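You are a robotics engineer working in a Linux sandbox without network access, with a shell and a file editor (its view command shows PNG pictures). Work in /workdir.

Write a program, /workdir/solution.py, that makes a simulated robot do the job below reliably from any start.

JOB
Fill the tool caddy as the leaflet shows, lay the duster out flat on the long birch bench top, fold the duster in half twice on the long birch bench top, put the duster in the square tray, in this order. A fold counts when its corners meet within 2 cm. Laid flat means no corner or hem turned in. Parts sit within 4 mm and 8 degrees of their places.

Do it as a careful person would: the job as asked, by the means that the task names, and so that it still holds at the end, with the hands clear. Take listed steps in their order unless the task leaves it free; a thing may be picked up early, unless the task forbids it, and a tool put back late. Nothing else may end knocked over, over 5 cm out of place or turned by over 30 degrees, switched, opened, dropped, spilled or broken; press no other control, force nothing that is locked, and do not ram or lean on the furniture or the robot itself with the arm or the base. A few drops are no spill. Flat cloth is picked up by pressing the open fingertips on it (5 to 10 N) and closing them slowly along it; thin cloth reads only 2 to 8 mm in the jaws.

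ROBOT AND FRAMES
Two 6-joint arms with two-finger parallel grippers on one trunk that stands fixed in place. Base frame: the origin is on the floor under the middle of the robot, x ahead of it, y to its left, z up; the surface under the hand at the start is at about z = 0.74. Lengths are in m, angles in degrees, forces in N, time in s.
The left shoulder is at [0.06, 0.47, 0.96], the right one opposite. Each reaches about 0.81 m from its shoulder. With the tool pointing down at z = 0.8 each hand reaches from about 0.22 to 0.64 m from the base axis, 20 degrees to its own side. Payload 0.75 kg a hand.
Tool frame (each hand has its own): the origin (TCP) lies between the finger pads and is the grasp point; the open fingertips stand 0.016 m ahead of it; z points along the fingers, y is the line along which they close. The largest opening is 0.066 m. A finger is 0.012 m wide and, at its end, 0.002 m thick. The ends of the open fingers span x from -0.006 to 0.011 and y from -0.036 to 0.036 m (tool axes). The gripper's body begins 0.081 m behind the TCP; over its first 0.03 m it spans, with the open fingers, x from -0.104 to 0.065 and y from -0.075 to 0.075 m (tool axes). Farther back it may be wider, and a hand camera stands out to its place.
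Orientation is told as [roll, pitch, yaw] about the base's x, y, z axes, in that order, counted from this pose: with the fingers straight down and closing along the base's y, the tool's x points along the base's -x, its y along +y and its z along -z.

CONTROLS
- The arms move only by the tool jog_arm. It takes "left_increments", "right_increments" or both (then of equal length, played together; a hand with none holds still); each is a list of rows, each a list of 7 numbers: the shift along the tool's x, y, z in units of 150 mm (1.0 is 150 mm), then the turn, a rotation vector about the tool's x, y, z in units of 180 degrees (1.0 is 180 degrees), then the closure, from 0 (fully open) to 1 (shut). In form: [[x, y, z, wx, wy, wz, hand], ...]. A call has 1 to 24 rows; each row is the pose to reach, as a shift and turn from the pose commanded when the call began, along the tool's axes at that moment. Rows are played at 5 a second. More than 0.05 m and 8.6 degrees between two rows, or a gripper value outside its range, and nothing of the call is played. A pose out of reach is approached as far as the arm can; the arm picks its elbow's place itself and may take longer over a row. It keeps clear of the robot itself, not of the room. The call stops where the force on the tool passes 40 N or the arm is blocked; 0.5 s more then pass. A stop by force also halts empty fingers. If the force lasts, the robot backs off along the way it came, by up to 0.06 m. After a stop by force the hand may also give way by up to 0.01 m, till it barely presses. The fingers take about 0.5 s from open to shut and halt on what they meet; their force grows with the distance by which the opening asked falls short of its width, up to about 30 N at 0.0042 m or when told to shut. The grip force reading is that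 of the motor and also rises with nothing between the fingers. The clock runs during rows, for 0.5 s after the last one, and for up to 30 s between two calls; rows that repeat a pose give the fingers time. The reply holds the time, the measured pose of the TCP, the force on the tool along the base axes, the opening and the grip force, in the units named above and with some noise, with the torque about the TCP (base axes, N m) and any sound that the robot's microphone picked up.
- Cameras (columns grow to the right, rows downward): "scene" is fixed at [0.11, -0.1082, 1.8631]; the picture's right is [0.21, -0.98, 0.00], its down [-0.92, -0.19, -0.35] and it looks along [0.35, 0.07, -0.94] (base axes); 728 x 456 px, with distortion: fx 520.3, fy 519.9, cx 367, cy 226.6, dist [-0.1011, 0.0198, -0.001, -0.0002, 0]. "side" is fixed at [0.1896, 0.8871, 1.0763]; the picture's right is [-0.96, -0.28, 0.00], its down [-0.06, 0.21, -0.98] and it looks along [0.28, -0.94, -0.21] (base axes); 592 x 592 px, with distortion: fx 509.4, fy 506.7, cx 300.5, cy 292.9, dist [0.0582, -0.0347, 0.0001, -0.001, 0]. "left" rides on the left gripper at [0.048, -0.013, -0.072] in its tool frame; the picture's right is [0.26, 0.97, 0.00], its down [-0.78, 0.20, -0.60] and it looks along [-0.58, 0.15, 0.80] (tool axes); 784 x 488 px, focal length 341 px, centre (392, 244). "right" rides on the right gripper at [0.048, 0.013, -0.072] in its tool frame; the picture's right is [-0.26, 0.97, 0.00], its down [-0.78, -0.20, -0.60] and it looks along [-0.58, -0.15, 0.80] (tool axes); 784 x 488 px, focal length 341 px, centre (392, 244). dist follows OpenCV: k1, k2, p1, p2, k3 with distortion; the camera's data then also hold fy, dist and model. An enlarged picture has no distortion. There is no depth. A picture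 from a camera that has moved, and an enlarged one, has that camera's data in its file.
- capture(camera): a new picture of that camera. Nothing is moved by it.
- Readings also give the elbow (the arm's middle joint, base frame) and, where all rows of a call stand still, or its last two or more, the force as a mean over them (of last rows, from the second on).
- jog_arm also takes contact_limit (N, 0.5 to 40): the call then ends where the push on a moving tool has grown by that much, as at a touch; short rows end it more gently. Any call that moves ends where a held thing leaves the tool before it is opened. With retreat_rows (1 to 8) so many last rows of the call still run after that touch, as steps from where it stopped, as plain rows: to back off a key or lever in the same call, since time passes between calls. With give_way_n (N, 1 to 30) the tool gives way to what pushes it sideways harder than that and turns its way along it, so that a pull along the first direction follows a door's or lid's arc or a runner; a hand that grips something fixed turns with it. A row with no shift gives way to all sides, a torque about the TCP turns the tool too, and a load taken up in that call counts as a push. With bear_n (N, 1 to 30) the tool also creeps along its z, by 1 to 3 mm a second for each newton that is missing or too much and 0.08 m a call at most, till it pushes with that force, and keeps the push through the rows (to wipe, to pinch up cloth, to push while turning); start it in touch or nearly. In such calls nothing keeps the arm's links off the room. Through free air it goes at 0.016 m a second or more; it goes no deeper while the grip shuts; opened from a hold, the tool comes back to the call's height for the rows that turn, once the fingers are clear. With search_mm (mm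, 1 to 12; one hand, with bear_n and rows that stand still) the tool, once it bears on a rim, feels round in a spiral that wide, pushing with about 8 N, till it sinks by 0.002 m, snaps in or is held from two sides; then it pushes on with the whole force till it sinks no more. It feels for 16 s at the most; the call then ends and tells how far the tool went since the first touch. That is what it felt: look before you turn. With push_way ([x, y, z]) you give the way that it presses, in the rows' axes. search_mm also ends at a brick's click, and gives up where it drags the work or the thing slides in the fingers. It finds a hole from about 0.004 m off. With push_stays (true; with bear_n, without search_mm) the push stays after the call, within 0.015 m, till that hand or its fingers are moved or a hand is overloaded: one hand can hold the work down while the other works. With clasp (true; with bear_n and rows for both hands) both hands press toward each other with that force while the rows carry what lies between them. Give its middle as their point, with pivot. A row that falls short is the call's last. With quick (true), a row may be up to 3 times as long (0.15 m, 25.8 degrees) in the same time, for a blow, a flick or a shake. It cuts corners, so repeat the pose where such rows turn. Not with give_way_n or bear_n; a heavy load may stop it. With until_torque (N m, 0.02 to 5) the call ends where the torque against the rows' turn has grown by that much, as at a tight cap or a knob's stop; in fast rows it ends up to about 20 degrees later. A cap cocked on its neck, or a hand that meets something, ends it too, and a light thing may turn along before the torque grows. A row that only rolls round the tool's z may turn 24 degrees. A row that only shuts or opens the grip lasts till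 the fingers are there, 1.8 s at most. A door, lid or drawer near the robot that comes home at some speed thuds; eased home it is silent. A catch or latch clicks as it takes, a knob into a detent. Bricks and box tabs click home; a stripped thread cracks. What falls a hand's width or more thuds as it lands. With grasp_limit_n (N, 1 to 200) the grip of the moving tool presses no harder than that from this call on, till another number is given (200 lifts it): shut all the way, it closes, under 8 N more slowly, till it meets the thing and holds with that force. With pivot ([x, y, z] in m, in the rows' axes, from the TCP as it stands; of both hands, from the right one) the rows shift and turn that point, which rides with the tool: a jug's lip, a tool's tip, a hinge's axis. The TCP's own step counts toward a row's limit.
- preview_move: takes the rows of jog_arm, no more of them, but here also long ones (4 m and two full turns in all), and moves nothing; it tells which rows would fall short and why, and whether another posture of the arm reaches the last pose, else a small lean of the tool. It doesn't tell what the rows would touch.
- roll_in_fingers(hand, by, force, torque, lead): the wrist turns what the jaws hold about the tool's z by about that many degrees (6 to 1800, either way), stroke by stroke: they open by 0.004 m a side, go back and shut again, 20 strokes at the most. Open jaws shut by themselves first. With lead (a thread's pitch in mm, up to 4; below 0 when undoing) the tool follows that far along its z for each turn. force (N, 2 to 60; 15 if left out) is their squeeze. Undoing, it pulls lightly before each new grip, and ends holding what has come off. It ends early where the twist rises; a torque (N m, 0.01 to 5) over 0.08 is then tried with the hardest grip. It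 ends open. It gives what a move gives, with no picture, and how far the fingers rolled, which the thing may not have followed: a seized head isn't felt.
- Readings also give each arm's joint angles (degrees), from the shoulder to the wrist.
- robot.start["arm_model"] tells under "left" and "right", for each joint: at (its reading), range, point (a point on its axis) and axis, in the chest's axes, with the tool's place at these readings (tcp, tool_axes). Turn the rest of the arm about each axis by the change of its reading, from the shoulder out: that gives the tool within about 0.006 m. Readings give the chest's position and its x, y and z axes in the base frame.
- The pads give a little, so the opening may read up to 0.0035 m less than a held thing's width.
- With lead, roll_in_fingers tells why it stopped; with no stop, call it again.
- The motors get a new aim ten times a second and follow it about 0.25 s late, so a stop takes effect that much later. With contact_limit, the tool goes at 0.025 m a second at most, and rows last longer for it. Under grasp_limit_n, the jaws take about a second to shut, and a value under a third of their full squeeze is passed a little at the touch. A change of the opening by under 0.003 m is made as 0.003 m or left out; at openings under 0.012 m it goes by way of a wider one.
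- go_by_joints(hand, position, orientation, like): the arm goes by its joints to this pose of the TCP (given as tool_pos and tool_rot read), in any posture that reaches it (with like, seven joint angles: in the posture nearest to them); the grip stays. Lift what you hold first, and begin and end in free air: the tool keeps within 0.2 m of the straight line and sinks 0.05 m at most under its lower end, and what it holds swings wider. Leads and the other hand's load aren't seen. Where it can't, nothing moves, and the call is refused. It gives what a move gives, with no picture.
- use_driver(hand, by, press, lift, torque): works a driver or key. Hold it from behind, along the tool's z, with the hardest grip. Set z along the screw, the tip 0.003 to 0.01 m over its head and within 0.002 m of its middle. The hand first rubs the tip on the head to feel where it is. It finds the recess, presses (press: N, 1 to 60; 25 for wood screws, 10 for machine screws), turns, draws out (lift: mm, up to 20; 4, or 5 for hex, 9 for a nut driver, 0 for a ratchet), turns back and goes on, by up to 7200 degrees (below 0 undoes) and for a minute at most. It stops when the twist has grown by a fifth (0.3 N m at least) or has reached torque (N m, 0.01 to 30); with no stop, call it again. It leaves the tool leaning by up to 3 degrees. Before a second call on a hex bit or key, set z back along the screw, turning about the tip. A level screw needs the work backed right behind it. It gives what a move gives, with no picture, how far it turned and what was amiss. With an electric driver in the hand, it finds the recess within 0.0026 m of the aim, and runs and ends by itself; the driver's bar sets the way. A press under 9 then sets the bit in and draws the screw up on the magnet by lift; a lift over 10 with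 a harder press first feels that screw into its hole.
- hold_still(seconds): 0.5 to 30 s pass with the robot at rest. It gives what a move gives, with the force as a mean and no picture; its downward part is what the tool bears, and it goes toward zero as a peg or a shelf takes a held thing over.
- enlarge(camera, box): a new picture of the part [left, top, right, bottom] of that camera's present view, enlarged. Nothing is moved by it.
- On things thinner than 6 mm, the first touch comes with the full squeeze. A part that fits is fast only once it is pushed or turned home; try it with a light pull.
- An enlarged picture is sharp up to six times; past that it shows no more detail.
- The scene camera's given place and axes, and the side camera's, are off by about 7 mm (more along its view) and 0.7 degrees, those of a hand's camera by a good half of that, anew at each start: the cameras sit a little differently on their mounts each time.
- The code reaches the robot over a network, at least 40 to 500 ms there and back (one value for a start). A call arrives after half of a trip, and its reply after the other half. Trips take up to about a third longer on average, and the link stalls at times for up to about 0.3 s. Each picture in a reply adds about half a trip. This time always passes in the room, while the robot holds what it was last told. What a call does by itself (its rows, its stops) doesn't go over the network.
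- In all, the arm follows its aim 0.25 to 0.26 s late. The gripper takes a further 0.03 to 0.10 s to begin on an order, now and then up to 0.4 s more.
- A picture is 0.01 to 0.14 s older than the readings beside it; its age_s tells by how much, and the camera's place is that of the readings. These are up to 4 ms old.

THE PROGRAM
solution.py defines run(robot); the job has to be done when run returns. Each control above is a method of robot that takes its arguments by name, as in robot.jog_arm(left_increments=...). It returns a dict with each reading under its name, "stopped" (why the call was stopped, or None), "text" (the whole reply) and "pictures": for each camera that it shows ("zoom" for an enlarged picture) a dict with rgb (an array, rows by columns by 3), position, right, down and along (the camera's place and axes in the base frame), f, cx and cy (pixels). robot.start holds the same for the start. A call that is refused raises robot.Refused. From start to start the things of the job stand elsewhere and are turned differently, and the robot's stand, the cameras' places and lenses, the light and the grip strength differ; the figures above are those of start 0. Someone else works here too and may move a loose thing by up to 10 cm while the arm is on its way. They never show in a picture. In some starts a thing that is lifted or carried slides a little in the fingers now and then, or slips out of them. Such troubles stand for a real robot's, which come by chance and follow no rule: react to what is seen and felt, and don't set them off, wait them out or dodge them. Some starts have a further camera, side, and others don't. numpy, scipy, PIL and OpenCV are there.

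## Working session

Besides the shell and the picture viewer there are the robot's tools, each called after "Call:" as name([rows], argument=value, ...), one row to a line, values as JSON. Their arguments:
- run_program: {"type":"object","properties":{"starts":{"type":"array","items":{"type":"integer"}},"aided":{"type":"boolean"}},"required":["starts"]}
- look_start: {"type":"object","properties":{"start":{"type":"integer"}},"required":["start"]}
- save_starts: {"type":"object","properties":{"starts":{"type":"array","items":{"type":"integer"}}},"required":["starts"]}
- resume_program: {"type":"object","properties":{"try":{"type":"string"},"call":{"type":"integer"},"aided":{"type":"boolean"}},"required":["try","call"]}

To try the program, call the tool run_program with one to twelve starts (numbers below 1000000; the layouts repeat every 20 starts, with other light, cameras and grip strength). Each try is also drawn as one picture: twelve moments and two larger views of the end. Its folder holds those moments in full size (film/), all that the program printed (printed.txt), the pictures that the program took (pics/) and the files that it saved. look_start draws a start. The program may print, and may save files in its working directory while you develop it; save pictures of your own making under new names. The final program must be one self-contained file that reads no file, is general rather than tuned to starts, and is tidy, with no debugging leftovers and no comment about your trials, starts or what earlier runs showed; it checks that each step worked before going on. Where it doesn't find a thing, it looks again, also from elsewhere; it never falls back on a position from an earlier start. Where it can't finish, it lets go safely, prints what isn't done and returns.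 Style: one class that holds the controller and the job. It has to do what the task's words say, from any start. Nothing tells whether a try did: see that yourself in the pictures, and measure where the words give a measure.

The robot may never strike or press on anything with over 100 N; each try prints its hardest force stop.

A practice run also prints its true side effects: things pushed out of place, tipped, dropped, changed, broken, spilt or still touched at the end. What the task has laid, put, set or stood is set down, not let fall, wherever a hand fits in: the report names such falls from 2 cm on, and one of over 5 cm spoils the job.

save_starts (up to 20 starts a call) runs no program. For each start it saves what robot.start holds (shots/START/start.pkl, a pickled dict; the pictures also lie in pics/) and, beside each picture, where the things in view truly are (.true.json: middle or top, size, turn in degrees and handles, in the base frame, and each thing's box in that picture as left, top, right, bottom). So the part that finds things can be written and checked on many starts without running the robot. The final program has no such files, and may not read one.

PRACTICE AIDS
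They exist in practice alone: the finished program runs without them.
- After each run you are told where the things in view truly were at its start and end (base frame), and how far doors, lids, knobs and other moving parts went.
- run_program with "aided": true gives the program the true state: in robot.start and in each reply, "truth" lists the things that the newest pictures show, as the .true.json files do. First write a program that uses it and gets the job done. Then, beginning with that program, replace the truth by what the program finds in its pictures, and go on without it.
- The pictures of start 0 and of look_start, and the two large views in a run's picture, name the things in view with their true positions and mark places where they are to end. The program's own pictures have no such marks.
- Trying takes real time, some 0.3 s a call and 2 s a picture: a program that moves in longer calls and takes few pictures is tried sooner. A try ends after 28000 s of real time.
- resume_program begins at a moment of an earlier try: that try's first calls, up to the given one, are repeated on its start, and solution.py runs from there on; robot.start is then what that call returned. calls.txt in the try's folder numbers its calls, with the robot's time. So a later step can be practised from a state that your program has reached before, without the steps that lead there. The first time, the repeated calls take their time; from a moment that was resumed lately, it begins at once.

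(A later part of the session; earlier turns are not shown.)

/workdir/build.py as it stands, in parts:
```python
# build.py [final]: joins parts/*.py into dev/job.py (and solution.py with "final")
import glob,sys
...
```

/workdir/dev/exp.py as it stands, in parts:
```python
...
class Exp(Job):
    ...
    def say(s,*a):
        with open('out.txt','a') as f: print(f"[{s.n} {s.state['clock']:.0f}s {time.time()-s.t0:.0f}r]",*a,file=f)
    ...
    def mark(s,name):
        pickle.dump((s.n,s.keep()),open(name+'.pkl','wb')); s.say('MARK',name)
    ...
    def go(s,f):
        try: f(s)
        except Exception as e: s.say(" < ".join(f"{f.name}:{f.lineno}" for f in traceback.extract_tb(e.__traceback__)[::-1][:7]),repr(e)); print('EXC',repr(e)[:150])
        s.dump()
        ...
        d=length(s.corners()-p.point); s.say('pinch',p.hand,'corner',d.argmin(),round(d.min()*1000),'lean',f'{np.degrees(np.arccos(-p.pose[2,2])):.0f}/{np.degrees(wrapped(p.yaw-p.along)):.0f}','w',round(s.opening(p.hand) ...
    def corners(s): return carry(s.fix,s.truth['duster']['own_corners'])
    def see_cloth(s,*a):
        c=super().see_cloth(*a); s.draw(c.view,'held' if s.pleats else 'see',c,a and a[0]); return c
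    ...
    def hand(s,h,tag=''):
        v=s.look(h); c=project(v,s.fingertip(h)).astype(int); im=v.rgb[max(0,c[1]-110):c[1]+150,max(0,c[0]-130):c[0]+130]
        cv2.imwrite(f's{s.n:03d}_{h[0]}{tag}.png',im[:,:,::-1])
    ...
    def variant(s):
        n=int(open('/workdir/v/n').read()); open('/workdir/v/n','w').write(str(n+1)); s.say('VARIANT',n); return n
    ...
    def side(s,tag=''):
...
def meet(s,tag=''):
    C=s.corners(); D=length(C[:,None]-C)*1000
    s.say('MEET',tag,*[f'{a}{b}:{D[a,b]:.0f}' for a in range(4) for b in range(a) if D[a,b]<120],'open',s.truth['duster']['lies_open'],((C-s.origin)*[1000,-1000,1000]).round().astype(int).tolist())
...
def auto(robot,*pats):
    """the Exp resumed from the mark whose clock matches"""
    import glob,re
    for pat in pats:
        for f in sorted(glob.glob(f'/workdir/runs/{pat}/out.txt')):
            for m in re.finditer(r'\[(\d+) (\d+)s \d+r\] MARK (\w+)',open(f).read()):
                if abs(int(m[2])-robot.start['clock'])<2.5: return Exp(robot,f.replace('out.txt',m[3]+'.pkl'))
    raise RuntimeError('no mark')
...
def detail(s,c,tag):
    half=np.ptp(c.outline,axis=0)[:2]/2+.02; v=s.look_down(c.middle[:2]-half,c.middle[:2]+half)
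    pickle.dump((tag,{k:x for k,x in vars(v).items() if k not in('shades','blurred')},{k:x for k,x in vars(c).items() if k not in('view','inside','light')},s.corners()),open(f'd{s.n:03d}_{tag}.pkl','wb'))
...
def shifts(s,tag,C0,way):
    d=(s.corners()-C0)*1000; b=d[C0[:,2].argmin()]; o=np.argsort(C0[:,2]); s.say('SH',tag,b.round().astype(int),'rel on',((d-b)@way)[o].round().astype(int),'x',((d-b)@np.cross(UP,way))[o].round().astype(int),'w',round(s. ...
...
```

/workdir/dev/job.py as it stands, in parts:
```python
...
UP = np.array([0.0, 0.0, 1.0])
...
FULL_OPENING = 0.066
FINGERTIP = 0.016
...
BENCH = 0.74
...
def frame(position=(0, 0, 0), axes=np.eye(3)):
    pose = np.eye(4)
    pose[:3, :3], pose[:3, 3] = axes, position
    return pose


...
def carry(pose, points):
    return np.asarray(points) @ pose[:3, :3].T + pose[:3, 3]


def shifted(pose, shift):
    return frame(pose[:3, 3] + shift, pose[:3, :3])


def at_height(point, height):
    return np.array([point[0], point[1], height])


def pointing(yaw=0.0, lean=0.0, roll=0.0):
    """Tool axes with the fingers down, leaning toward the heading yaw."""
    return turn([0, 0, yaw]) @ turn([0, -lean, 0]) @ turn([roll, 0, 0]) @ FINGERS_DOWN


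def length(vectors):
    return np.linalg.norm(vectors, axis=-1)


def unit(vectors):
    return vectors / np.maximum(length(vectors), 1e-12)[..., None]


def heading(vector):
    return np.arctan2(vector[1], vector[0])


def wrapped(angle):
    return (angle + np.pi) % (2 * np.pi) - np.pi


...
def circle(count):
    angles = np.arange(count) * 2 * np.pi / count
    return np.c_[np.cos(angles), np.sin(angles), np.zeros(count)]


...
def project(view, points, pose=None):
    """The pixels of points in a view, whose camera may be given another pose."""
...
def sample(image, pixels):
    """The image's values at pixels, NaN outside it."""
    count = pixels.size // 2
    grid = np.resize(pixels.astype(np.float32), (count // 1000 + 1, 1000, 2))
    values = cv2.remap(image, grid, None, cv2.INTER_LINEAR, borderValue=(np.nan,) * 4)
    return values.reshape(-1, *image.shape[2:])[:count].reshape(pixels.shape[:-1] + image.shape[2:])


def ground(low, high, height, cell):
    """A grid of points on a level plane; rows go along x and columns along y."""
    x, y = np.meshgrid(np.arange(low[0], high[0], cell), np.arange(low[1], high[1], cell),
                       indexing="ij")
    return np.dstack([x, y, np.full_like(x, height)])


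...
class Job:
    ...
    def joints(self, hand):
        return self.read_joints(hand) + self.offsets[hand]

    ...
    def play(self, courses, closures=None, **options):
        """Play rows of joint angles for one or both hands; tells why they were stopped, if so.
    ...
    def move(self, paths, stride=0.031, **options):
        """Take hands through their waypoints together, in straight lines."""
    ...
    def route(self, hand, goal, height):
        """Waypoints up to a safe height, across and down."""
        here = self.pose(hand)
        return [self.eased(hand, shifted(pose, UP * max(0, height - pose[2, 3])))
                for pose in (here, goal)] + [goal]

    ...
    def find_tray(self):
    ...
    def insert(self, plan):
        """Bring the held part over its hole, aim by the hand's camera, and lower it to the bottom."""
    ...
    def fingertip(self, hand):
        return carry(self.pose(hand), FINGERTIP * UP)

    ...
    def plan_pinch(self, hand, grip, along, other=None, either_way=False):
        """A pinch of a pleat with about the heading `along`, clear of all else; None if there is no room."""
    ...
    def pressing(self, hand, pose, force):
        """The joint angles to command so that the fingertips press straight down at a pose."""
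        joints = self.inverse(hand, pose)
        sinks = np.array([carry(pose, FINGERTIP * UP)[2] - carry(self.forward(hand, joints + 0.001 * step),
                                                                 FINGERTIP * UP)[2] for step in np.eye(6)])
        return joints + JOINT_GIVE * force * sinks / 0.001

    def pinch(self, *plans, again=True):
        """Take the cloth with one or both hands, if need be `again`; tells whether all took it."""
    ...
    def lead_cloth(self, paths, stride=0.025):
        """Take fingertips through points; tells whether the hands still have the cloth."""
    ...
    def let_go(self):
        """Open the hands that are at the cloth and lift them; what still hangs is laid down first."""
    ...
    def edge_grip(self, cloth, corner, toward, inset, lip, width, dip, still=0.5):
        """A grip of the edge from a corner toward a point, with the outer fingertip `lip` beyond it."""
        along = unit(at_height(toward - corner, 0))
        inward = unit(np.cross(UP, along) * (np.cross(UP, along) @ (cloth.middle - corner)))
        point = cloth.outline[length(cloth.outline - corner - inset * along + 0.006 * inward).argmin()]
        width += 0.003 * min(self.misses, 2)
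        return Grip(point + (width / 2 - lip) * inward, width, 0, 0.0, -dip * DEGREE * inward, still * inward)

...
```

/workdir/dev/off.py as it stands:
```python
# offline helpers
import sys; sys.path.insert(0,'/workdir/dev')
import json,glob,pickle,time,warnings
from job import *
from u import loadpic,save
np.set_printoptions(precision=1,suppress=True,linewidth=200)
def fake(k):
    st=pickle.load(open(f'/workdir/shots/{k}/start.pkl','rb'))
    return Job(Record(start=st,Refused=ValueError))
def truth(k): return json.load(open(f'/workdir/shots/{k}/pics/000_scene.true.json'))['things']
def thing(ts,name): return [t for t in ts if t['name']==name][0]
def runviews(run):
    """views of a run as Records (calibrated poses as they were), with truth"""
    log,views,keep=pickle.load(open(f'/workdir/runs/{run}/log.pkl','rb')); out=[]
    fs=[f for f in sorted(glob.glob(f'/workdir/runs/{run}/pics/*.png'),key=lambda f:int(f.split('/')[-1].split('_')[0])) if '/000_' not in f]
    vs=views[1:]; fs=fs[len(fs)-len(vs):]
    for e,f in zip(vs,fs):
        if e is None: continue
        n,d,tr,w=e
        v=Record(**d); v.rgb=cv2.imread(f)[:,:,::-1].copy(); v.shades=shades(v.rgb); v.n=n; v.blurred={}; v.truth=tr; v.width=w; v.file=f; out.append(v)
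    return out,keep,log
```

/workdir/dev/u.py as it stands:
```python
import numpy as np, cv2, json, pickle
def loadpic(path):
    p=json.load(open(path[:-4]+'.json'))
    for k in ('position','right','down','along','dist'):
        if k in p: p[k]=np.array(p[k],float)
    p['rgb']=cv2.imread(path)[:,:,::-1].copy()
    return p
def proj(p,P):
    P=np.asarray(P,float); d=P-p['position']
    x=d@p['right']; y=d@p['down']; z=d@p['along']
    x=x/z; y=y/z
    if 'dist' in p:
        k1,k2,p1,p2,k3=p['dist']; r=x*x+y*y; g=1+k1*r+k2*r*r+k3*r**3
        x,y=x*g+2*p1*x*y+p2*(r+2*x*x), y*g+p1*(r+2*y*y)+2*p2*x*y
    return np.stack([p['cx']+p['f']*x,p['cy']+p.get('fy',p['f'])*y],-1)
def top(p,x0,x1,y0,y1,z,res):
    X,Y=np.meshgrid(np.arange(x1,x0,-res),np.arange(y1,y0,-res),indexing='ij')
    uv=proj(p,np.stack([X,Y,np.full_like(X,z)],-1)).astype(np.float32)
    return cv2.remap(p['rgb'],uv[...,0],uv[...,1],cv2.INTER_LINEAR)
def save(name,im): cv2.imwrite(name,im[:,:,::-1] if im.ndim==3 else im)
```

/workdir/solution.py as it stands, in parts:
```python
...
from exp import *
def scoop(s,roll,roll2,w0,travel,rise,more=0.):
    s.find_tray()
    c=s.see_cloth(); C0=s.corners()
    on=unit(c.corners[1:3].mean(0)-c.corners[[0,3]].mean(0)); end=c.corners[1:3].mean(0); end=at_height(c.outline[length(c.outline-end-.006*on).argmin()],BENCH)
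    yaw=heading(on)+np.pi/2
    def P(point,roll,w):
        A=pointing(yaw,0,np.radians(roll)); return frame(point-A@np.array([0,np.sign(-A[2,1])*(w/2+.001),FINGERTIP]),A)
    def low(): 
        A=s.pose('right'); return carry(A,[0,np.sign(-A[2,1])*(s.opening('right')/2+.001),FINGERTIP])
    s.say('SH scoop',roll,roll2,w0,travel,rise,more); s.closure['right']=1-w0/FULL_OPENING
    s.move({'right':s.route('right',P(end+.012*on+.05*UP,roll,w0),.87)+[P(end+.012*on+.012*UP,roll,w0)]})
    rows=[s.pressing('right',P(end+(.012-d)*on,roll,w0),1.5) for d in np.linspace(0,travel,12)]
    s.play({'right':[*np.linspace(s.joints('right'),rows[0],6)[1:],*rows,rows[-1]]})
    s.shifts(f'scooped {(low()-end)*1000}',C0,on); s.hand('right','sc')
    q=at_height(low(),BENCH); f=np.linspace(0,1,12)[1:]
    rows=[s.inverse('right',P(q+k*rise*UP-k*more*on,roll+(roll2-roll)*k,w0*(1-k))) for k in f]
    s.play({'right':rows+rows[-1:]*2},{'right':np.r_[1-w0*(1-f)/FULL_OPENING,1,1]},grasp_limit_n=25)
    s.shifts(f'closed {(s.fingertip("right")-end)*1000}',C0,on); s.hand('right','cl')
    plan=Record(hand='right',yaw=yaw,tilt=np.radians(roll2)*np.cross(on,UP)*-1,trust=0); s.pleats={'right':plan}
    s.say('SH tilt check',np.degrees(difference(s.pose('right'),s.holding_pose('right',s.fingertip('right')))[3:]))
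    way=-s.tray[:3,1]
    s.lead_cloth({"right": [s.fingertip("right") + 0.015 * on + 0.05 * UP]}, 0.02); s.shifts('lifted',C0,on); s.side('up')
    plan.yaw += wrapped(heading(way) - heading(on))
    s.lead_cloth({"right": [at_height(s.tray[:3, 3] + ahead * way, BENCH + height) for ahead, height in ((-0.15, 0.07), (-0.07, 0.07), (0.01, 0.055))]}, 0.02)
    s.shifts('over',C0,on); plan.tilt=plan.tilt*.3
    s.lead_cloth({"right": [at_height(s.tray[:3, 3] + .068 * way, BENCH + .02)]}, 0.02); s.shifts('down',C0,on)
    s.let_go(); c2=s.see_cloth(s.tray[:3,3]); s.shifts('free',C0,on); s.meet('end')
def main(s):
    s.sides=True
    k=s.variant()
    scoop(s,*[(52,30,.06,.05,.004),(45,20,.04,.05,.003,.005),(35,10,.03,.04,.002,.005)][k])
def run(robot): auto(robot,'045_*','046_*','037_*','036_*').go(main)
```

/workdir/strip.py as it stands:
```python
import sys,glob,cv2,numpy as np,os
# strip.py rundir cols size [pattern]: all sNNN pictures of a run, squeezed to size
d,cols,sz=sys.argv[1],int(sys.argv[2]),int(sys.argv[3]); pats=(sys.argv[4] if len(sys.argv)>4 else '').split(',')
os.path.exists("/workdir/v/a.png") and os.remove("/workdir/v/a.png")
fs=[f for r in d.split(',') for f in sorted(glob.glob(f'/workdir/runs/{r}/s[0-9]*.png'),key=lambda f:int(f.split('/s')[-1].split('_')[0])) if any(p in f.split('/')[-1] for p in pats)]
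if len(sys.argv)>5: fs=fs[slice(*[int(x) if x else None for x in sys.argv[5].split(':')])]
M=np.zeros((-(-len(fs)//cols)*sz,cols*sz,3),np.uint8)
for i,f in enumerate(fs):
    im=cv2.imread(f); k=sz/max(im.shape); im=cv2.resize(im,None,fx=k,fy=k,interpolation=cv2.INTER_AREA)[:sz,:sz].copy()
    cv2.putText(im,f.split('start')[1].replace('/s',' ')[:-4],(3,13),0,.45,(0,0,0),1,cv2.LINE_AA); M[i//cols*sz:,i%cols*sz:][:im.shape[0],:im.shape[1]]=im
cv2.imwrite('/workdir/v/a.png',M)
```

View /workdir/v/a.png

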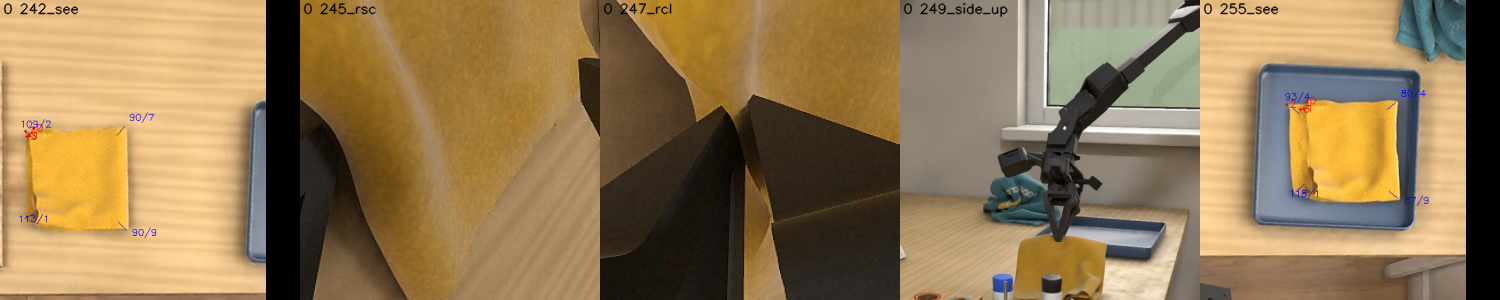

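```bash
cd /workdir; cat > v/t.py <<'EOF'
import sys; sys.path.insert(0,'/workdir/dev')
from off import *
vs,keep,log=runviews('054_start0')
sc=[v for v in vs if v.camera=='scene']
out=[]
for v in (sc[1],sc[-1]):
    d=[t for t in v.truth if t['name']=='duster'][0]; print({k:x for k,x in d.items() if k!='box'})
    m=carry(keep['fix'],d['centre']); g=ground(m[:2]-.1,m[:2]+.1,m[2],.0004)[::-1,::-1]
    t=np.ascontiguousarray(np.nan_to_num(sample(v.rgb.astype(np.float32),project(v,g))).astype(np.uint8))[:500,:500].copy()
    for i,p in enumerate(carry(keep['fix'],d['own_corners'])):
        px=(int((g[0,0,1]-p[1])/.0004),int((g[0,0,0]-p[0])/.0004)); cv2.circle(t,px,2,(255,0,0),-1); cv2.putText(t,str(i),px,0,.45,(255,0,0),1)
    for k in range(0,500,25): cv2.line(t,(k,490),(k,499),(0,0,255),1)
    out.append(t)
im=cv2.imread('runs/054_start0/s249_side_up.png')[:,:,::-1]
cv2.imwrite('v/a.png',np.hstack(out)[:,:,::-1])
EOF
python v/t.py
```

```text
{'name': 'duster', 'centre': [0.429, -0.104, 0.744], 'corners': [[0.367, -0.029, 0.743], [0.353, -0.179, 0.741], [0.501, -0.177, 0.741], [0.498, -0.029, 0.741]], 'top_z': 0.772, 'own_corners': [[0.502, -0.041, 0.743], [0.491, -0.035, 0.752], [0.498, -0.029, 0.741], [0.49, -0.031, 0.75]], 'lies_open': 0.26}
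{'name': 'duster', 'centre': [0.411, -0.489, 0.749], 'corners': [[0.348, -0.411, 0.752], [0.337, -0.56, 0.758], [0.478, -0.558, 0.758], [0.481, -0.403, 0.745]], 'top_z': 0.773, 'own_corners': [[0.485, -0.432, 0.749], [0.474, -0.428, 0.756], [0.481, -0.403, 0.745], [0.473, -0.423, 0.754]], 'lies_open': 0.26}
```

View /workdir/v/a.png

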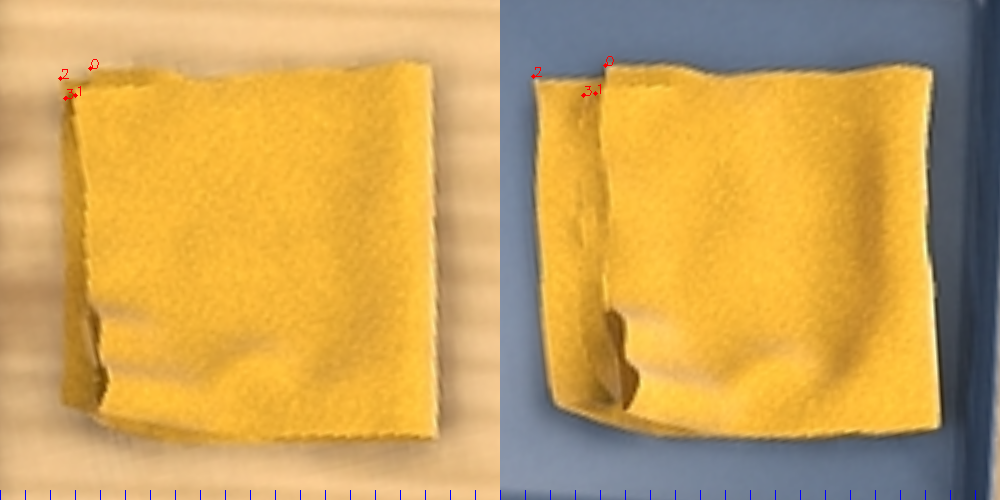

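```bash
cd /workdir; python - <<'EOF'
s=open('solution.py').read()
a=s.index("    s.lead_cloth({\"right\": [s.fingertip(\"right\") + 0.015")
b=s.index("    s.let_go(); c2")
s=s[:a]+'''    p=at_height(s.fingertip('right'),BENCH)
    s.lead_cloth({"right": [p -.012* on + 0.05 * UP,p-.06*on+.11*UP]}, 0.02); s.shifts('lifted',C0,on)
    s.lead_cloth({"right": [p -.09* on + top * UP]}, 0.02); s.shifts('hang',C0,on); s.side('up')
    plan.yaw += wrapped(heading(way) - heading(on))
    for x,h in path:
        s.lead_cloth({"right": [at_height(s.tray[:3, 3] + x * way, BENCH + h)]}, 0.02); s.shifts(f'at {x} {h}',C0,on)
        if h<.07: plan.tilt=plan.tilt*.6
        elif x>-.1: s.side('')
'''+s[b:]
s=s.replace("def scoop(s,roll,roll2,w0,travel,rise,more=0.):","def scoop(s,roll,roll2,w0,travel,rise,more,top,path):")
s=s.replace("scoop(s,*[(52,30,.06,.05,.004),(45,20,.04,.05,.003,.005),(35,10,.03,.04,.002,.005)][k])",
"scoop(s,*[(52,30,.06,.05,.004,0,.18,[(-.12,.18),(-.07,.16),(-.02,.115),(.03,.06),(.055,.03),(.064,.018)]),(45,20,.04,.05,.003,.005),(35,10,.03,.04,.002,.005)][k])")
open('solution.py','w').write(s)
EOF
echo 0 > v/n
```

```text
(no output)
```

Call:
resume_program(try="runs/045_start0", call=240, aided=true)

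```text
start 0: the program ran to its end; ended at 634 s after 22 calls; force stops 0; side effects: none; picture: runs/055_start0/film.png
truly, at the start (base frame, m): parts tube middle [0.394, 0.044, 0.783], turned 16.0 degrees; parts tube middle [0.456, 0.061, 0.783], turned 40.0 degrees; parts tube middle [0.456, 0.205, 0.783], turned 17.0 degrees; parts tube middle [0.387, 0.169, 0.783], turned -112.0 degrees; gear oil dropper middle [0.342, 0.16, 0.789], turned -168.0 degrees; round pin punch middle [0.43, 0.13, 0.791], turned -90.0 degrees; duster middle [0.494, -0.188, 0.756], its own corners [[0.578, -0.139, 0.741], [0.59, -0.223, 0.748], [0.405, -0.196, 0.741], [0.432, -0.128, 0.741]], 27% lying open; long birch bench top top [0.67, -0.16, 0.74], turned -90.0 degrees; square tray top [0.413, -0.469, 0.744], turned -93.0 degrees; tool caddy middle [0.535, 0.13, 0.766], turned -90.0 degrees; caddy board middle [0.45, 0.13, 0.744], turned -90.0 degrees
truly, at the end (base frame, m): parts tube middle [0.393, 0.045, 0.783], turned 15.0 degrees; parts tube middle [0.456, 0.061, 0.783], turned 43.0 degrees; parts tube middle [0.456, 0.206, 0.783], turned 17.0 degrees; parts tube middle [0.387, 0.17, 0.783], turned -112.0 degrees; gear oil dropper middle [0.342, 0.161, 0.789], turned -168.0 degrees; round pin punch middle [0.43, 0.131, 0.791], turned -90.0 degrees; duster middle [0.414, -0.477, 0.748], its own corners [[0.49, -0.426, 0.757], [0.48, -0.419, 0.758], [0.492, -0.413, 0.745], [0.478, -0.398, 0.754]], 27% lying open; long birch bench top top [0.67, -0.16, 0.74], turned -90.0 degrees; square tray top [0.413, -0.469, 0.744], turned -93.0 degrees
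```

```bash
cd /workdir; cut -c1-200 runs/055_start0/out.txt | grep -v " see \| side "; python strip.py 055_start0 4 330 side,see
```

```text
[240 593s 0r] VARIANT 0
[242 593s 3r] SH scoop 52 30 0.06 0.05 0.004 0
[244 603s 17r] SH scooped [14.4 20.4  0.7] [-1 12  0] rel on [ 0 -1  0 -1] x [ 0  0 -1  0] w 59.6 0.1
[246 607s 33r] SH closed [ 4.2 42.9 11.2] [ 2 25  0] rel on [ 0  4 -1  5] x [ 0 -2 -1  0] w 2.4 30.5
[247 607s 34r] SH tilt check [ 0.7 -0.3  2.8]
[248 610s 45r] SH lifted [ 2 19  0] rel on [ 0  9 -2  3] x [ 0 -3 -1 -1] w 2.2 29.4
[249 612s 52r] SH hang [-19 -36  28] rel on [  0 -30 -19 -40] x [0 8 7 6] w 2.2 30.0
[251 616s 69r] SH at -0.12 0.18 [ -31 -332   31] rel on [  0 -26 -18 -36] x [0 7 7 5] w 2.2 29.9
[252 618s 74r] SH at -0.07 0.16 [ -49 -384    4] rel on [  0 -22 -29 -35] x [ 0 12 18 17] w 2.2 30.3
[254 620s 81r] SH at -0.02 0.115 [ -44 -381    3] rel on [  0 -20 -36 -25] x [ 0 27 30 30] w 2.2 29.9
[256 622s 89r] SH at 0.03 0.06 [ -31 -368    3] rel on [  0   2 -16  -2] x [ 0 15 20 15] w 2.2 30.2
[257 624s 96r] SH at 0.055 0.03 [  -5 -378    4] rel on [  0   2 -16   0] x [ 0 -5 -5 -4] w 2.2 29.7
[258 626s 100r] SH at 0.064 0.018 [  -4 -384    4] rel on [  0   1 -17  -1] x [ 0 -6 -6 -5] w 2.2 29.7
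[262 634s 110r] SH free [  -4 -384    4] rel on [  0   1 -17   0] x [ 0 -6 -6 -5] w 24.4 0.0
[262 634s 110r] MEET end 10:12 20:18 21:19 30:31 31:21 32:22 open 0.27 [[200, 406, 17], [190, 399, 18], [202, 392, 5], [188, 378, 14]]
```

View /workdir/v/a.png

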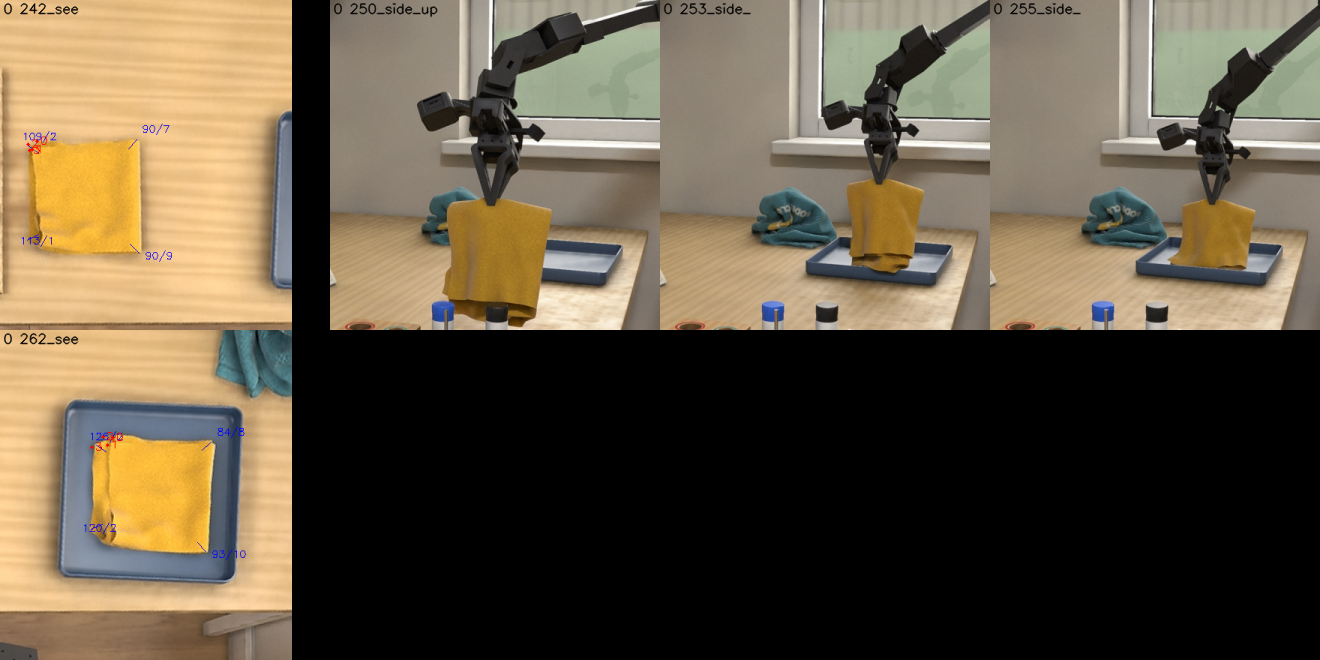

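```bash
cd /workdir; for r in 050 051 052; do echo == $r; grep -h "SH\|pinch" runs/${r}_*/out.txt | grep -v "back\|yaw" | cut -d']' -f2- | cut -c1-130; done
```

```text
== 050
 SH trial 0.004 0.04 4 [150. 154. 150. 151.] toolx.on 1.0
 pinch right corner 1 130 lean 0/-180 w 1.6
 SH held [ 14 -26   0] rel on [ 0 -4 -3  3] x [  0  -2   0 -10] w 1.6
 SH lift [ 11 -57   0] rel on [ 0 -4 -4 16] x [  0  -3  -1 -15] w 1.6
 SH down [   2 -102    0] rel on [ 0 -4 -2 23] x [  0  -1  -1 -12] w 1.6
 SH free [   2 -102    0] rel on [ 0 -5 -3 23] x [  0  -1  -1 -12] w 23.6
 SH trial 0.008 0.05 4 [149. 151. 150. 152.] toolx.on 1.0
 pinch right corner 1 118 lean 0/-180 w 2.2
 SH held [ 10 -23   0] rel on [  0  -2  -3 -10] x [ 0 -1  1  4] w 2.2
 SH lift [ 11 -55   0] rel on [  0  -5  -6 -18] x [0 0 3 7] w 2.2
 SH down [  11 -112    0] rel on [  0  -6  -6 -20] x [0 1 3 9] w 2.2
 SH free [  12 -110    0] rel on [  0  -7  -6 -21] x [0 0 1 7] w 24.2
 SH trial 0.003 0.03 4 [151. 142. 153. 152.] toolx.on 1.0
 pinch right corner 1 129 lean 0/-180 w 1.6
 SH held [ 3 -7  0] rel on [ 0 -1  0  6] x [0 0 1 0] w 1.6
 SH lift [ 11 -43   0] rel on [ 0 -2 -2 18] x [ 0  1  3 -1] w 1.6
 SH down [  19 -101    0] rel on [ 0 -2 -2 20] x [0 0 2 3] w 1.6
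 SH free [  19 -100    0] rel on [ 0 -3 -2 20] x [0 0 1 3] w 23.6
== 051
 SH trial 0.006 0.044 3 1 5 0 [150. 154. 150. 151.]
 pinch right corner 0 143 lean 3/0 w 9.2
 SH held [ 4 -2  0] rel on [ 0  0 -1 -2] x [ 0 -1 -1  0] w 9.2 12.8
 SH lift [  3 -15   0] rel on [ 0  4  0 15] x [ 0 -2 -1 -1] w 9.2 12.9
 SH down [  2 -58   0] rel on [ 0  9  0 24] x [ 0 -2 -1 -1] w 9.2 13.0
 SH free [  2 -58   0] rel on [ 0  8 -1 23] x [ 0 -1 -2  1] w 24.2 0.1
 SH trial 0.006 0.044 3 1 200 0.007 [156. 153. 161. 151.]
 pinch right corner 1 132 lean 3/0 w 6.0
 SH held [ 5 -1  0] rel on [ 0 -1 -1 -2] x [ 0 -2 -2 -1] w 6.0 0.0
 SH lift [ 5 -1  0] rel on [ 0 -1  2 -2] x [ 0 -2 -2 -1] w 6.0 0.0
 SH down [ 5 -1  0] rel on [ 0 -1  2 -2] x [ 0 -2 -2 -1] w 6.0 0.1
 SH free [ 5 -1  0] rel on [ 0 -1  2 -2] x [ 0 -2 -2 -1] w 24.0 0.0
 SH trial 0.006 0.044 3 1 200 0 [153. 151. 161. 152.]
 pinch right corner 1 129 lean 3/0 w 4.0
 SH held [5 0 0] rel on [ 0  0 -1 -2] x [ 0 -2 -1 -2] w 4.0 30.0
 SH lift [  6 -37   0] rel on [ 0  0 -2 -4] x [ 0 -3 -1 -6] w 4.0 29.9
 SH down [ 10 -87   0] rel on [ 0  1 -1  0] x [ 0 -2 -1 -5] w 4.0 30.1
 SH free [ 10 -87   0] rel on [ 0  1 -1 -1] x [ 0 -2 -1 -5] w 23.8 0.0
== 052
 SH trial 0.006 0.044 3 1 [150. 154. 150. 151.]
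 pinch right corner 0 139 lean 3/0 w 10.4
 SH held [  9 -11   0] rel on [ 0 -1 -2 -3] x [ 0 -2 -1 -1] w 10.4 19.8
 SH lift [  6 -27   0] rel on [ 0  3 -2  8] x [ 0 -2 -1 -3] w 10.4 19.6
 SH down [  2 -77   0] rel on [ 0  9  0 18] x [ 0  0 -1  1] w 10.4 19.7
 SH free [  6 -53   0] rel on [ 0  8 -1 16] x [ 0  0 -1  2] w 24.4 0.1
 SH trial 0.006 0.044 3 1 [152. 153. 154. 154.]
 pinch right corner 1 125 lean 3/0 w 2.4
 SH held [ 5 -5  0] rel on [0 0 0 3] x [ 0 -1  1 -2] w 2.4 30.1
 SH lift [  1 -34   0] rel on [ 0  0  1 -2] x [ 0  0  2 -4] w 2.4 30.4
 SH down [ -1 -88   0] rel on [0 2 4 6] x [ 0  0  2 -3] w 2.4 30.1
 SH free [  3 -62   0] rel on [0 2 3 4] x [ 0 -1  2 -2] w 24.4 0.0
```

```bash
cd /workdir; cat > solution.py <<'EOF'
import sys; sys.path.insert(0,'/workdir/dev')
from exp import *
def begin(s):
    s.find_tray()
    c=s.c=s.see_cloth(); s.C0=s.corners()
    on=s.on=unit(c.corners[1:3].mean(0)-c.corners[[0,3]].mean(0)); end=c.corners[1:3].mean(0); s.end=at_height(c.outline[length(c.outline-end-.006*on).argmin()],BENCH)
def P(s,point,roll,w):
    A=pointing(heading(s.on)+np.pi/2,0,np.radians(roll)); return frame(point-A@np.array([0,np.sign(-A[2,1])*(w/2+.001),FINGERTIP]),A)
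def scoop(s,roll,roll2,w0,travel,rise,more):
    on,end=s.on,s.end
    s.say('SH scoop',roll,roll2,w0,travel,rise,more); s.closure['right']=1-w0/FULL_OPENING
    s.move({'right':s.route('right',P(s,end+.01*on+.05*UP,roll,w0),.87)+[P(s,end+.01*on+.012*UP,roll,w0)]})
    rows=[s.pressing('right',P(s,end+(.01-d)*on,roll,w0),1) for d in np.linspace(0,travel,6)]
    q=end+(.01-travel)*on; f=np.linspace(0,1,12)[1:]
    rows=[*np.linspace(s.joints('right'),rows[0],5)[1:],*rows,*[s.pressing('right',P(s,q+k*rise*UP-k*more*on,roll+(roll2-roll)*k,w0*(1-k)),1-k) for k in f]]
    s.play({'right':rows+rows[-1:]*2},{'right':np.r_[[s.closure['right']]*10,1-w0*(1-f)/FULL_OPENING,1,1]},grasp_limit_n=25)
    s.shifts(f'closed {(s.fingertip("right")-end)*1000}',s.C0,on); s.hand('right','cl')
    s.pleats={'right':Record(hand='right',yaw=heading(on)+np.pi/2,tilt=np.radians(roll2)*np.cross(on,UP)*-1,trust=0)}
def grip(s,lip,width,dip,still):
    c=s.c
    plan=s.plan_pinch("right",s.edge_grip(c,*c.corners[1:3],c.sides[1]/2,lip,width,dip,still),heading(s.on)+np.pi/2,either_way=True)
    s.pinch(plan,again=False); s.shifts(f'held {lip} {width} {dip} {still}',s.C0,s.on); s.hand('right','cl')
def press(s,inset,force):
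    A=pointing(heading(s.on)); q=frame(s.end-inset*s.on-FINGERTIP*A[:,2],A); s.closure['right']=1-.012/FULL_OPENING
    s.move({'right':s.route('right',shifted(q,.05*UP),.87)+[shifted(q,.02*UP)]})
    r=s.pressing('right',q,force); s.play({'right':[*np.linspace(s.joints('right'),r,8)[1:],r,r,r]}); s.move({'right':shifted(q,.05*UP)})
def carry_over(s):
    on,C0,plan,way=s.on,s.C0,s.pleats['right'],-s.tray[:3,1]
    s.lead_cloth({"right": [s.fingertip("right") + 0.015 * on + 0.05 * UP]}, 0.02)
    plan.yaw += wrapped(heading(way) - heading(on))
    s.lead_cloth({"right": [at_height(s.tray[:3, 3] + ahead * way, BENCH + height) for ahead, height in ((-0.15, 0.06), (-0.07, 0.06), (0.01, 0.05))]}, 0.025)
    s.shifts('over',C0,on); plan.tilt=plan.tilt*.3
    s.lead_cloth({"right": [at_height(s.tray[:3, 3] + .068 * way, BENCH + .02)]}, 0.02)
    s.let_go(); c2=s.see_cloth(s.tray[:3,3]); s.shifts('free',C0,on); s.meet('end'); s.detail(c2,'end'); s.mark('end')
def main(s):
    k=s.variant(); begin(s)
    if k==0: scoop(s,52,35,.05,.024,.003,0)
    if k==1: scoop(s,35,30,.03,.02,.002,0)
    if k==2: grip(s,.006,.044,3,1); s.let_go(); C0=s.C0; begin(s); s.C0=C0; grip(s,.006,.044,3,1)
    if k==3: press(s,.008,10); C0=s.C0; begin(s); s.C0=C0; grip(s,.006,.04,3,1)
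    carry_over(s)
def run(robot): auto(robot,'045_*','046_*','037_*','036_*').go(main)
EOF
echo 0 > v/n
```

```text
(no output)
```

Call:
resume_program(try="runs/045_start0", call=240, aided=true)

```text
start 0: the program ran to its end; ended at 622 s after 13 calls; force stops 0; side effects: none; picture: runs/056_start0/film.png
truly, at the start (base frame, m): parts tube middle [0.394, 0.044, 0.783], turned 16.0 degrees; parts tube middle [0.456, 0.061, 0.783], turned 40.0 degrees; parts tube middle [0.456, 0.205, 0.783], turned 17.0 degrees; parts tube middle [0.387, 0.169, 0.783], turned -112.0 degrees; gear oil dropper middle [0.342, 0.16, 0.789], turned -168.0 degrees; round pin punch middle [0.43, 0.13, 0.791], turned -90.0 degrees; duster middle [0.494, -0.188, 0.756], its own corners [[0.578, -0.139, 0.741], [0.59, -0.223, 0.748], [0.405, -0.196, 0.741], [0.432, -0.128, 0.741]], 27% lying open; long birch bench top top [0.67, -0.16, 0.74], turned -90.0 degrees; square tray top [0.413, -0.469, 0.744], turned -93.0 degrees; tool caddy middle [0.535, 0.13, 0.766], turned -90.0 degrees; caddy board middle [0.45, 0.13, 0.744], turned -90.0 degrees
truly, at the end (base frame, m): parts tube middle [0.393, 0.045, 0.783], turned 15.0 degrees; parts tube middle [0.456, 0.061, 0.783], turned 43.0 degrees; parts tube middle [0.456, 0.206, 0.783], turned 17.0 degrees; parts tube middle [0.387, 0.17, 0.783], turned -112.0 degrees; gear oil dropper middle [0.342, 0.161, 0.789], turned -168.0 degrees; round pin punch middle [0.43, 0.131, 0.791], turned -90.0 degrees; duster middle [0.417, -0.479, 0.748], its own corners [[0.494, -0.429, 0.75], [0.486, -0.425, 0.757], [0.496, -0.407, 0.745], [0.486, -0.407, 0.755]], 27% lying open; long birch bench top top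 [0.67, -0.16, 0.74], turned -90.0 degrees; square tray top [0.413, -0.469, 0.744], turned -93.0 degrees
```

Call:
resume_program(try="runs/045_start0", call=240, aided=true)

```text
start 0: the program ran to its end; ended at 622 s after 13 calls; force stops 0; side effects: none; picture: runs/057_start0/film.png
truly, at the start (base frame, m): parts tube middle [0.394, 0.044, 0.783], turned 16.0 degrees; parts tube middle [0.456, 0.061, 0.783], turned 40.0 degrees; parts tube middle [0.456, 0.205, 0.783], turned 17.0 degrees; parts tube middle [0.387, 0.169, 0.783], turned -112.0 degrees; gear oil dropper middle [0.342, 0.16, 0.789], turned -168.0 degrees; round pin punch middle [0.43, 0.13, 0.791], turned -90.0 degrees; duster middle [0.494, -0.188, 0.756], its own corners [[0.578, -0.139, 0.741], [0.59, -0.223, 0.748], [0.405, -0.196, 0.741], [0.432, -0.128, 0.741]], 27% lying open; long birch bench top top [0.67, -0.16, 0.74], turned -90.0 degrees; square tray top [0.413, -0.469, 0.744], turned -93.0 degrees; tool caddy middle [0.535, 0.13, 0.766], turned -90.0 degrees; caddy board middle [0.45, 0.13, 0.744], turned -90.0 degrees
truly, at the end (base frame, m): parts tube middle [0.393, 0.045, 0.783], turned 15.0 degrees; parts tube middle [0.456, 0.061, 0.783], turned 43.0 degrees; parts tube middle [0.456, 0.206, 0.783], turned 17.0 degrees; parts tube middle [0.387, 0.17, 0.783], turned -112.0 degrees; gear oil dropper middle [0.342, 0.161, 0.789], turned -168.0 degrees; round pin punch middle [0.43, 0.131, 0.791], turned -90.0 degrees; duster middle [0.418, -0.486, 0.749], its own corners [[0.496, -0.433, 0.748], [0.488, -0.429, 0.755], [0.489, -0.402, 0.745], [0.482, -0.422, 0.754]], 26% lying open; long birch bench top top [0.67, -0.16, 0.74], turned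 -90.0 degrees; square tray top [0.413, -0.469, 0.744], turned -93.0 degrees
```

Call:
resume_program(try="runs/045_start0", call=240, aided=true)

```text
start 0: the program ran to its end; ended at 648 s after 28 calls; force stops 0; side effects: none; picture: runs/058_start0/film.png
truly, at the start (base frame, m): parts tube middle [0.394, 0.044, 0.783], turned 16.0 degrees; parts tube middle [0.456, 0.061, 0.783], turned 40.0 degrees; parts tube middle [0.456, 0.205, 0.783], turned 17.0 degrees; parts tube middle [0.387, 0.169, 0.783], turned -112.0 degrees; gear oil dropper middle [0.342, 0.16, 0.789], turned -168.0 degrees; round pin punch middle [0.43, 0.13, 0.791], turned -90.0 degrees; duster middle [0.494, -0.188, 0.756], its own corners [[0.578, -0.139, 0.741], [0.59, -0.223, 0.748], [0.405, -0.196, 0.741], [0.432, -0.128, 0.741]], 27% lying open; long birch bench top top [0.67, -0.16, 0.74], turned -90.0 degrees; square tray top [0.413, -0.469, 0.744], turned -93.0 degrees; tool caddy middle [0.535, 0.13, 0.766], turned -90.0 degrees; caddy board middle [0.45, 0.13, 0.744], turned -90.0 degrees
truly, at the end (base frame, m): parts tube middle [0.393, 0.045, 0.783], turned 15.0 degrees; parts tube middle [0.456, 0.061, 0.783], turned 43.0 degrees; parts tube middle [0.456, 0.206, 0.783], turned 17.0 degrees; parts tube middle [0.387, 0.17, 0.783], turned -112.0 degrees; gear oil dropper middle [0.342, 0.161, 0.789], turned -168.0 degrees; round pin punch middle [0.43, 0.131, 0.791], turned -90.0 degrees; duster middle [0.413, -0.5, 0.749], its own corners [[0.485, -0.435, 0.749], [0.457, -0.435, 0.758], [0.487, -0.424, 0.745], [0.476, -0.422, 0.754]], 26% lying open; long birch bench top top [0.67, -0.16, 0.74], turned -90.0 degrees; square tray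 top [0.413, -0.469, 0.744], turned -93.0 degrees
```

Call:
resume_program(try="runs/045_start0", call=240, aided=true)

```text
start 0: the program ran to its end; ended at 647 s after 24 calls; force stops 0; side effects: none; picture: runs/059_start0/film.png
truly, at the start (base frame, m): parts tube middle [0.394, 0.044, 0.783], turned 16.0 degrees; parts tube middle [0.456, 0.061, 0.783], turned 40.0 degrees; parts tube middle [0.456, 0.205, 0.783], turned 17.0 degrees; parts tube middle [0.387, 0.169, 0.783], turned -112.0 degrees; gear oil dropper middle [0.342, 0.16, 0.789], turned -168.0 degrees; round pin punch middle [0.43, 0.13, 0.791], turned -90.0 degrees; duster middle [0.494, -0.188, 0.756], its own corners [[0.578, -0.139, 0.741], [0.59, -0.223, 0.748], [0.405, -0.196, 0.741], [0.432, -0.128, 0.741]], 27% lying open; long birch bench top top [0.67, -0.16, 0.74], turned -90.0 degrees; square tray top [0.413, -0.469, 0.744], turned -93.0 degrees; tool caddy middle [0.535, 0.13, 0.766], turned -90.0 degrees; caddy board middle [0.45, 0.13, 0.744], turned -90.0 degrees
truly, at the end (base frame, m): parts tube middle [0.393, 0.045, 0.783], turned 15.0 degrees; parts tube middle [0.456, 0.061, 0.783], turned 43.0 degrees; parts tube middle [0.456, 0.206, 0.783], turned 17.0 degrees; parts tube middle [0.387, 0.17, 0.783], turned -112.0 degrees; gear oil dropper middle [0.342, 0.161, 0.789], turned -168.0 degrees; round pin punch middle [0.43, 0.131, 0.791], turned -90.0 degrees; duster middle [0.421, -0.488, 0.749], its own corners [[0.497, -0.43, 0.748], [0.48, -0.425, 0.755], [0.491, -0.408, 0.745], [0.482, -0.414, 0.755]], 26% lying open; long birch bench top top [0.67, -0.16, 0.74], turned -90.0 degrees; square tray top [0.413, -0.469, 0.744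], turned -93.0 degrees
```

```bash
cd /workdir; for r in 056 057 058 059; do grep -h "SH\|MEET\|Error\|<" runs/${r}_*/out.txt | cut -d']' -f2- | cut -c1-130; done; python strip.py 056_start0,057_start0,058_start0,059_start0 6 240
```

```text
 SH scoop 52 35 0.05 0.024 0.003 0
 SH closed [ 0.2 18.8  8.4] [3 3 0] rel on [ 0  4 -1  5] x [ 0 -3 -1 -2] w 3.0 28.1
 SH over [  -2 -332   12] rel on [ 0  9  2 11] x [ 0 -6 -1 -4] w 2.2 26.7
 SH free [   0 -378    4] rel on [ 0 10 -2 12] x [ 0 -6 -2 -3] w 23.6 0.0
 MEET end 10:11 20:23 21:24 30:24 31:18 32:14 open 0.27 [[204, 408, 10], [196, 405, 17], [206, 386, 5], [196, 387, 15]]
 SH scoop 35 30 0.03 0.02 0.002 0
 SH closed [-0.2 15.3  6.6] [ 1 -1  0] rel on [0 2 2 3] x [ 0 -2 -1 -1] w 9.0 22.2
 SH over [  -9 -332   20] rel on [ 0  9  7 10] x [0 3 1 5] w 2.8 30.5
 SH free [  -7 -373    4] rel on [ 0 19 18 21] x [0 3 1 6] w 23.8 0.0
 MEET end 10:11 20:32 21:29 30:19 31:9 32:23 open 0.26 [[206, 412, 8], [198, 409, 15], [199, 382, 5], [192, 402, 14]]
 SH held 0.006 0.044 3 1 [6 0 0] rel on [ 0 -2 -2 -3] x [ 0 -1 -1 -1] w 10.0 21.8
 SH held 0.006 0.044 3 1 [-1  9  0] rel on [ 0 -2 -3  3] x [  0  -2  -2 -15] w 2.6 29.7
 SH over [  -7 -353    4] rel on [ 0 -1 -4  5] x [  0  -7  -3 -24] w 2.6 30.3
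 SH free [  -9 -395    4] rel on [ 0 -1 -4  7] x [  0  -6  -3 -23] w 23.6 0.1
 MEET end 10:29 20:12 21:34 30:17 31:23 32:14 open 0.26 [[195, 415, 9], [167, 415, 18], [197, 404, 5], [186, 402, 14]]
 SH held 0.006 0.04 3 1 [  6 -13   0] rel on [ 0  0 -1  2] x [ 0 -1 -1 -4] w 2.6 20.6
 SH over [  -6 -334    4] rel on [ 0 10  4 11] x [ 0  1 -1 -6] w 2.6 21.0
 SH free [  -5 -379    4] rel on [ 0 10  4 11] x [ 0  2 -1 -4] w 23.6 0.0
 MEET end 10:19 20:23 21:23 30:23 31:11 32:15 open 0.26 [[207, 409, 8], [190, 405, 15], [201, 387, 5], [192, 394, 15]]
```

View /workdir/v/a.png

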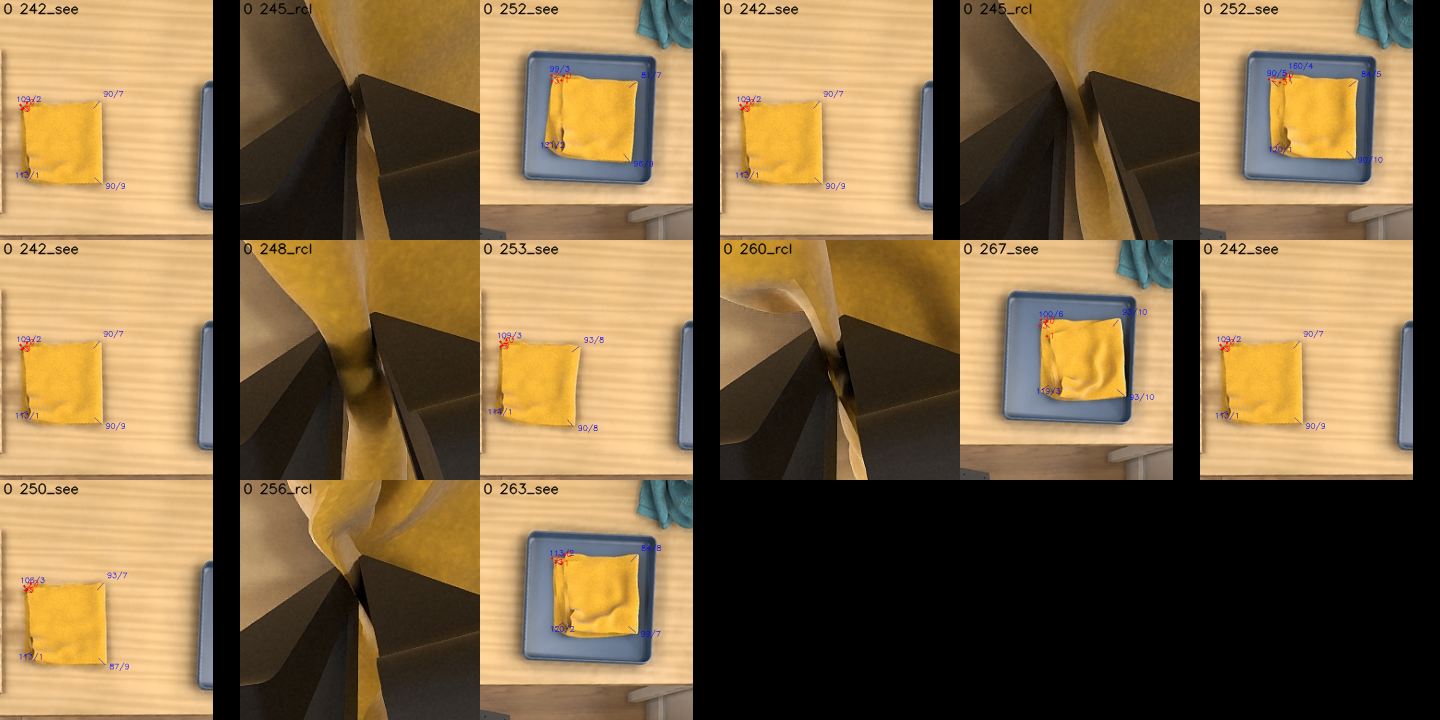

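```bash
cd /workdir; python - <<'EOF'
s=open('solution.py').read()
a=s.index("def main(s):")
s=s[:a]+'''def lift_over(s,path):
    on,C0,plan,way=s.on,s.C0,s.pleats['right'],-s.tray[:3,1]
    p=at_height(s.fingertip('right'),BENCH)
    s.lead_cloth({"right": [p + 0.04 * UP,p+.02*on+.1*UP,p+.04*on+path[0][1]*UP]}, 0.025)
    plan.yaw += wrapped(heading(way) - heading(on))
    s.lead_cloth({"right": [at_height(s.tray[:3, 3] + x * way, BENCH + h) for x,h in path]}, 0.02)
    s.shifts('over',C0,on); plan.tilt=plan.tilt*.3
    s.lead_cloth({"right": [at_height(s.tray[:3, 3] + .07 * way, BENCH + .02)]}, 0.02)
    s.let_go(); c2=s.see_cloth(s.tray[:3,3]); s.shifts('free',C0,on); s.meet('end'); s.detail(c2,'end'); s.mark('end')
def square(s,inset,amount,w=.06):
    c=s.see_cloth(s.tray[:3,3]); C0=s.corners(); on=s.on; back=unit(c.corners[0]-c.corners[3])
    edge=c.outline[length(c.outline-c.corners[3]-inset*back+.006*on).argmin()]
    plan=s.plan_pinch('right',Grip(edge+(.005+w/2)*on,w,0,0.,0*on),heading(on)+np.pi/2,either_way=True)
    ws=np.linspace(w,w-amount,8)
    s.rub('right',[shifted(plan.pose,on*((x-w)/2*1.4)+.004*UP) for x in ws],ws)
    c=s.see_cloth(s.tray[:3,3]); s.shifts(f'square {amount}',C0,on); s.meet('sq'); s.detail(c,'sq')
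def main(s):
    k=s.variant(); begin(s)
    if k==0: scoop(s,35,30,.03,.02,.002,0); carry_over(s); square(s,.035,.02); square(s,.075,.015)
    if k==1: scoop(s,35,30,.03,.02,.002,0); lift_over(s,[(-.14,.165),(-.07,.16),(-.01,.115),(.045,.055)])
    if k==2: scoop(s,52,35,.05,.034,.003,0); lift_over(s,[(-.14,.165),(-.07,.16),(-.01,.115),(.045,.055)])
def run(robot): auto(robot,'045_*','046_*','037_*','036_*').go(main)
'''
open('solution.py','w').write(s)
EOF
echo 0 > v/n
```

```text
(no output)
```

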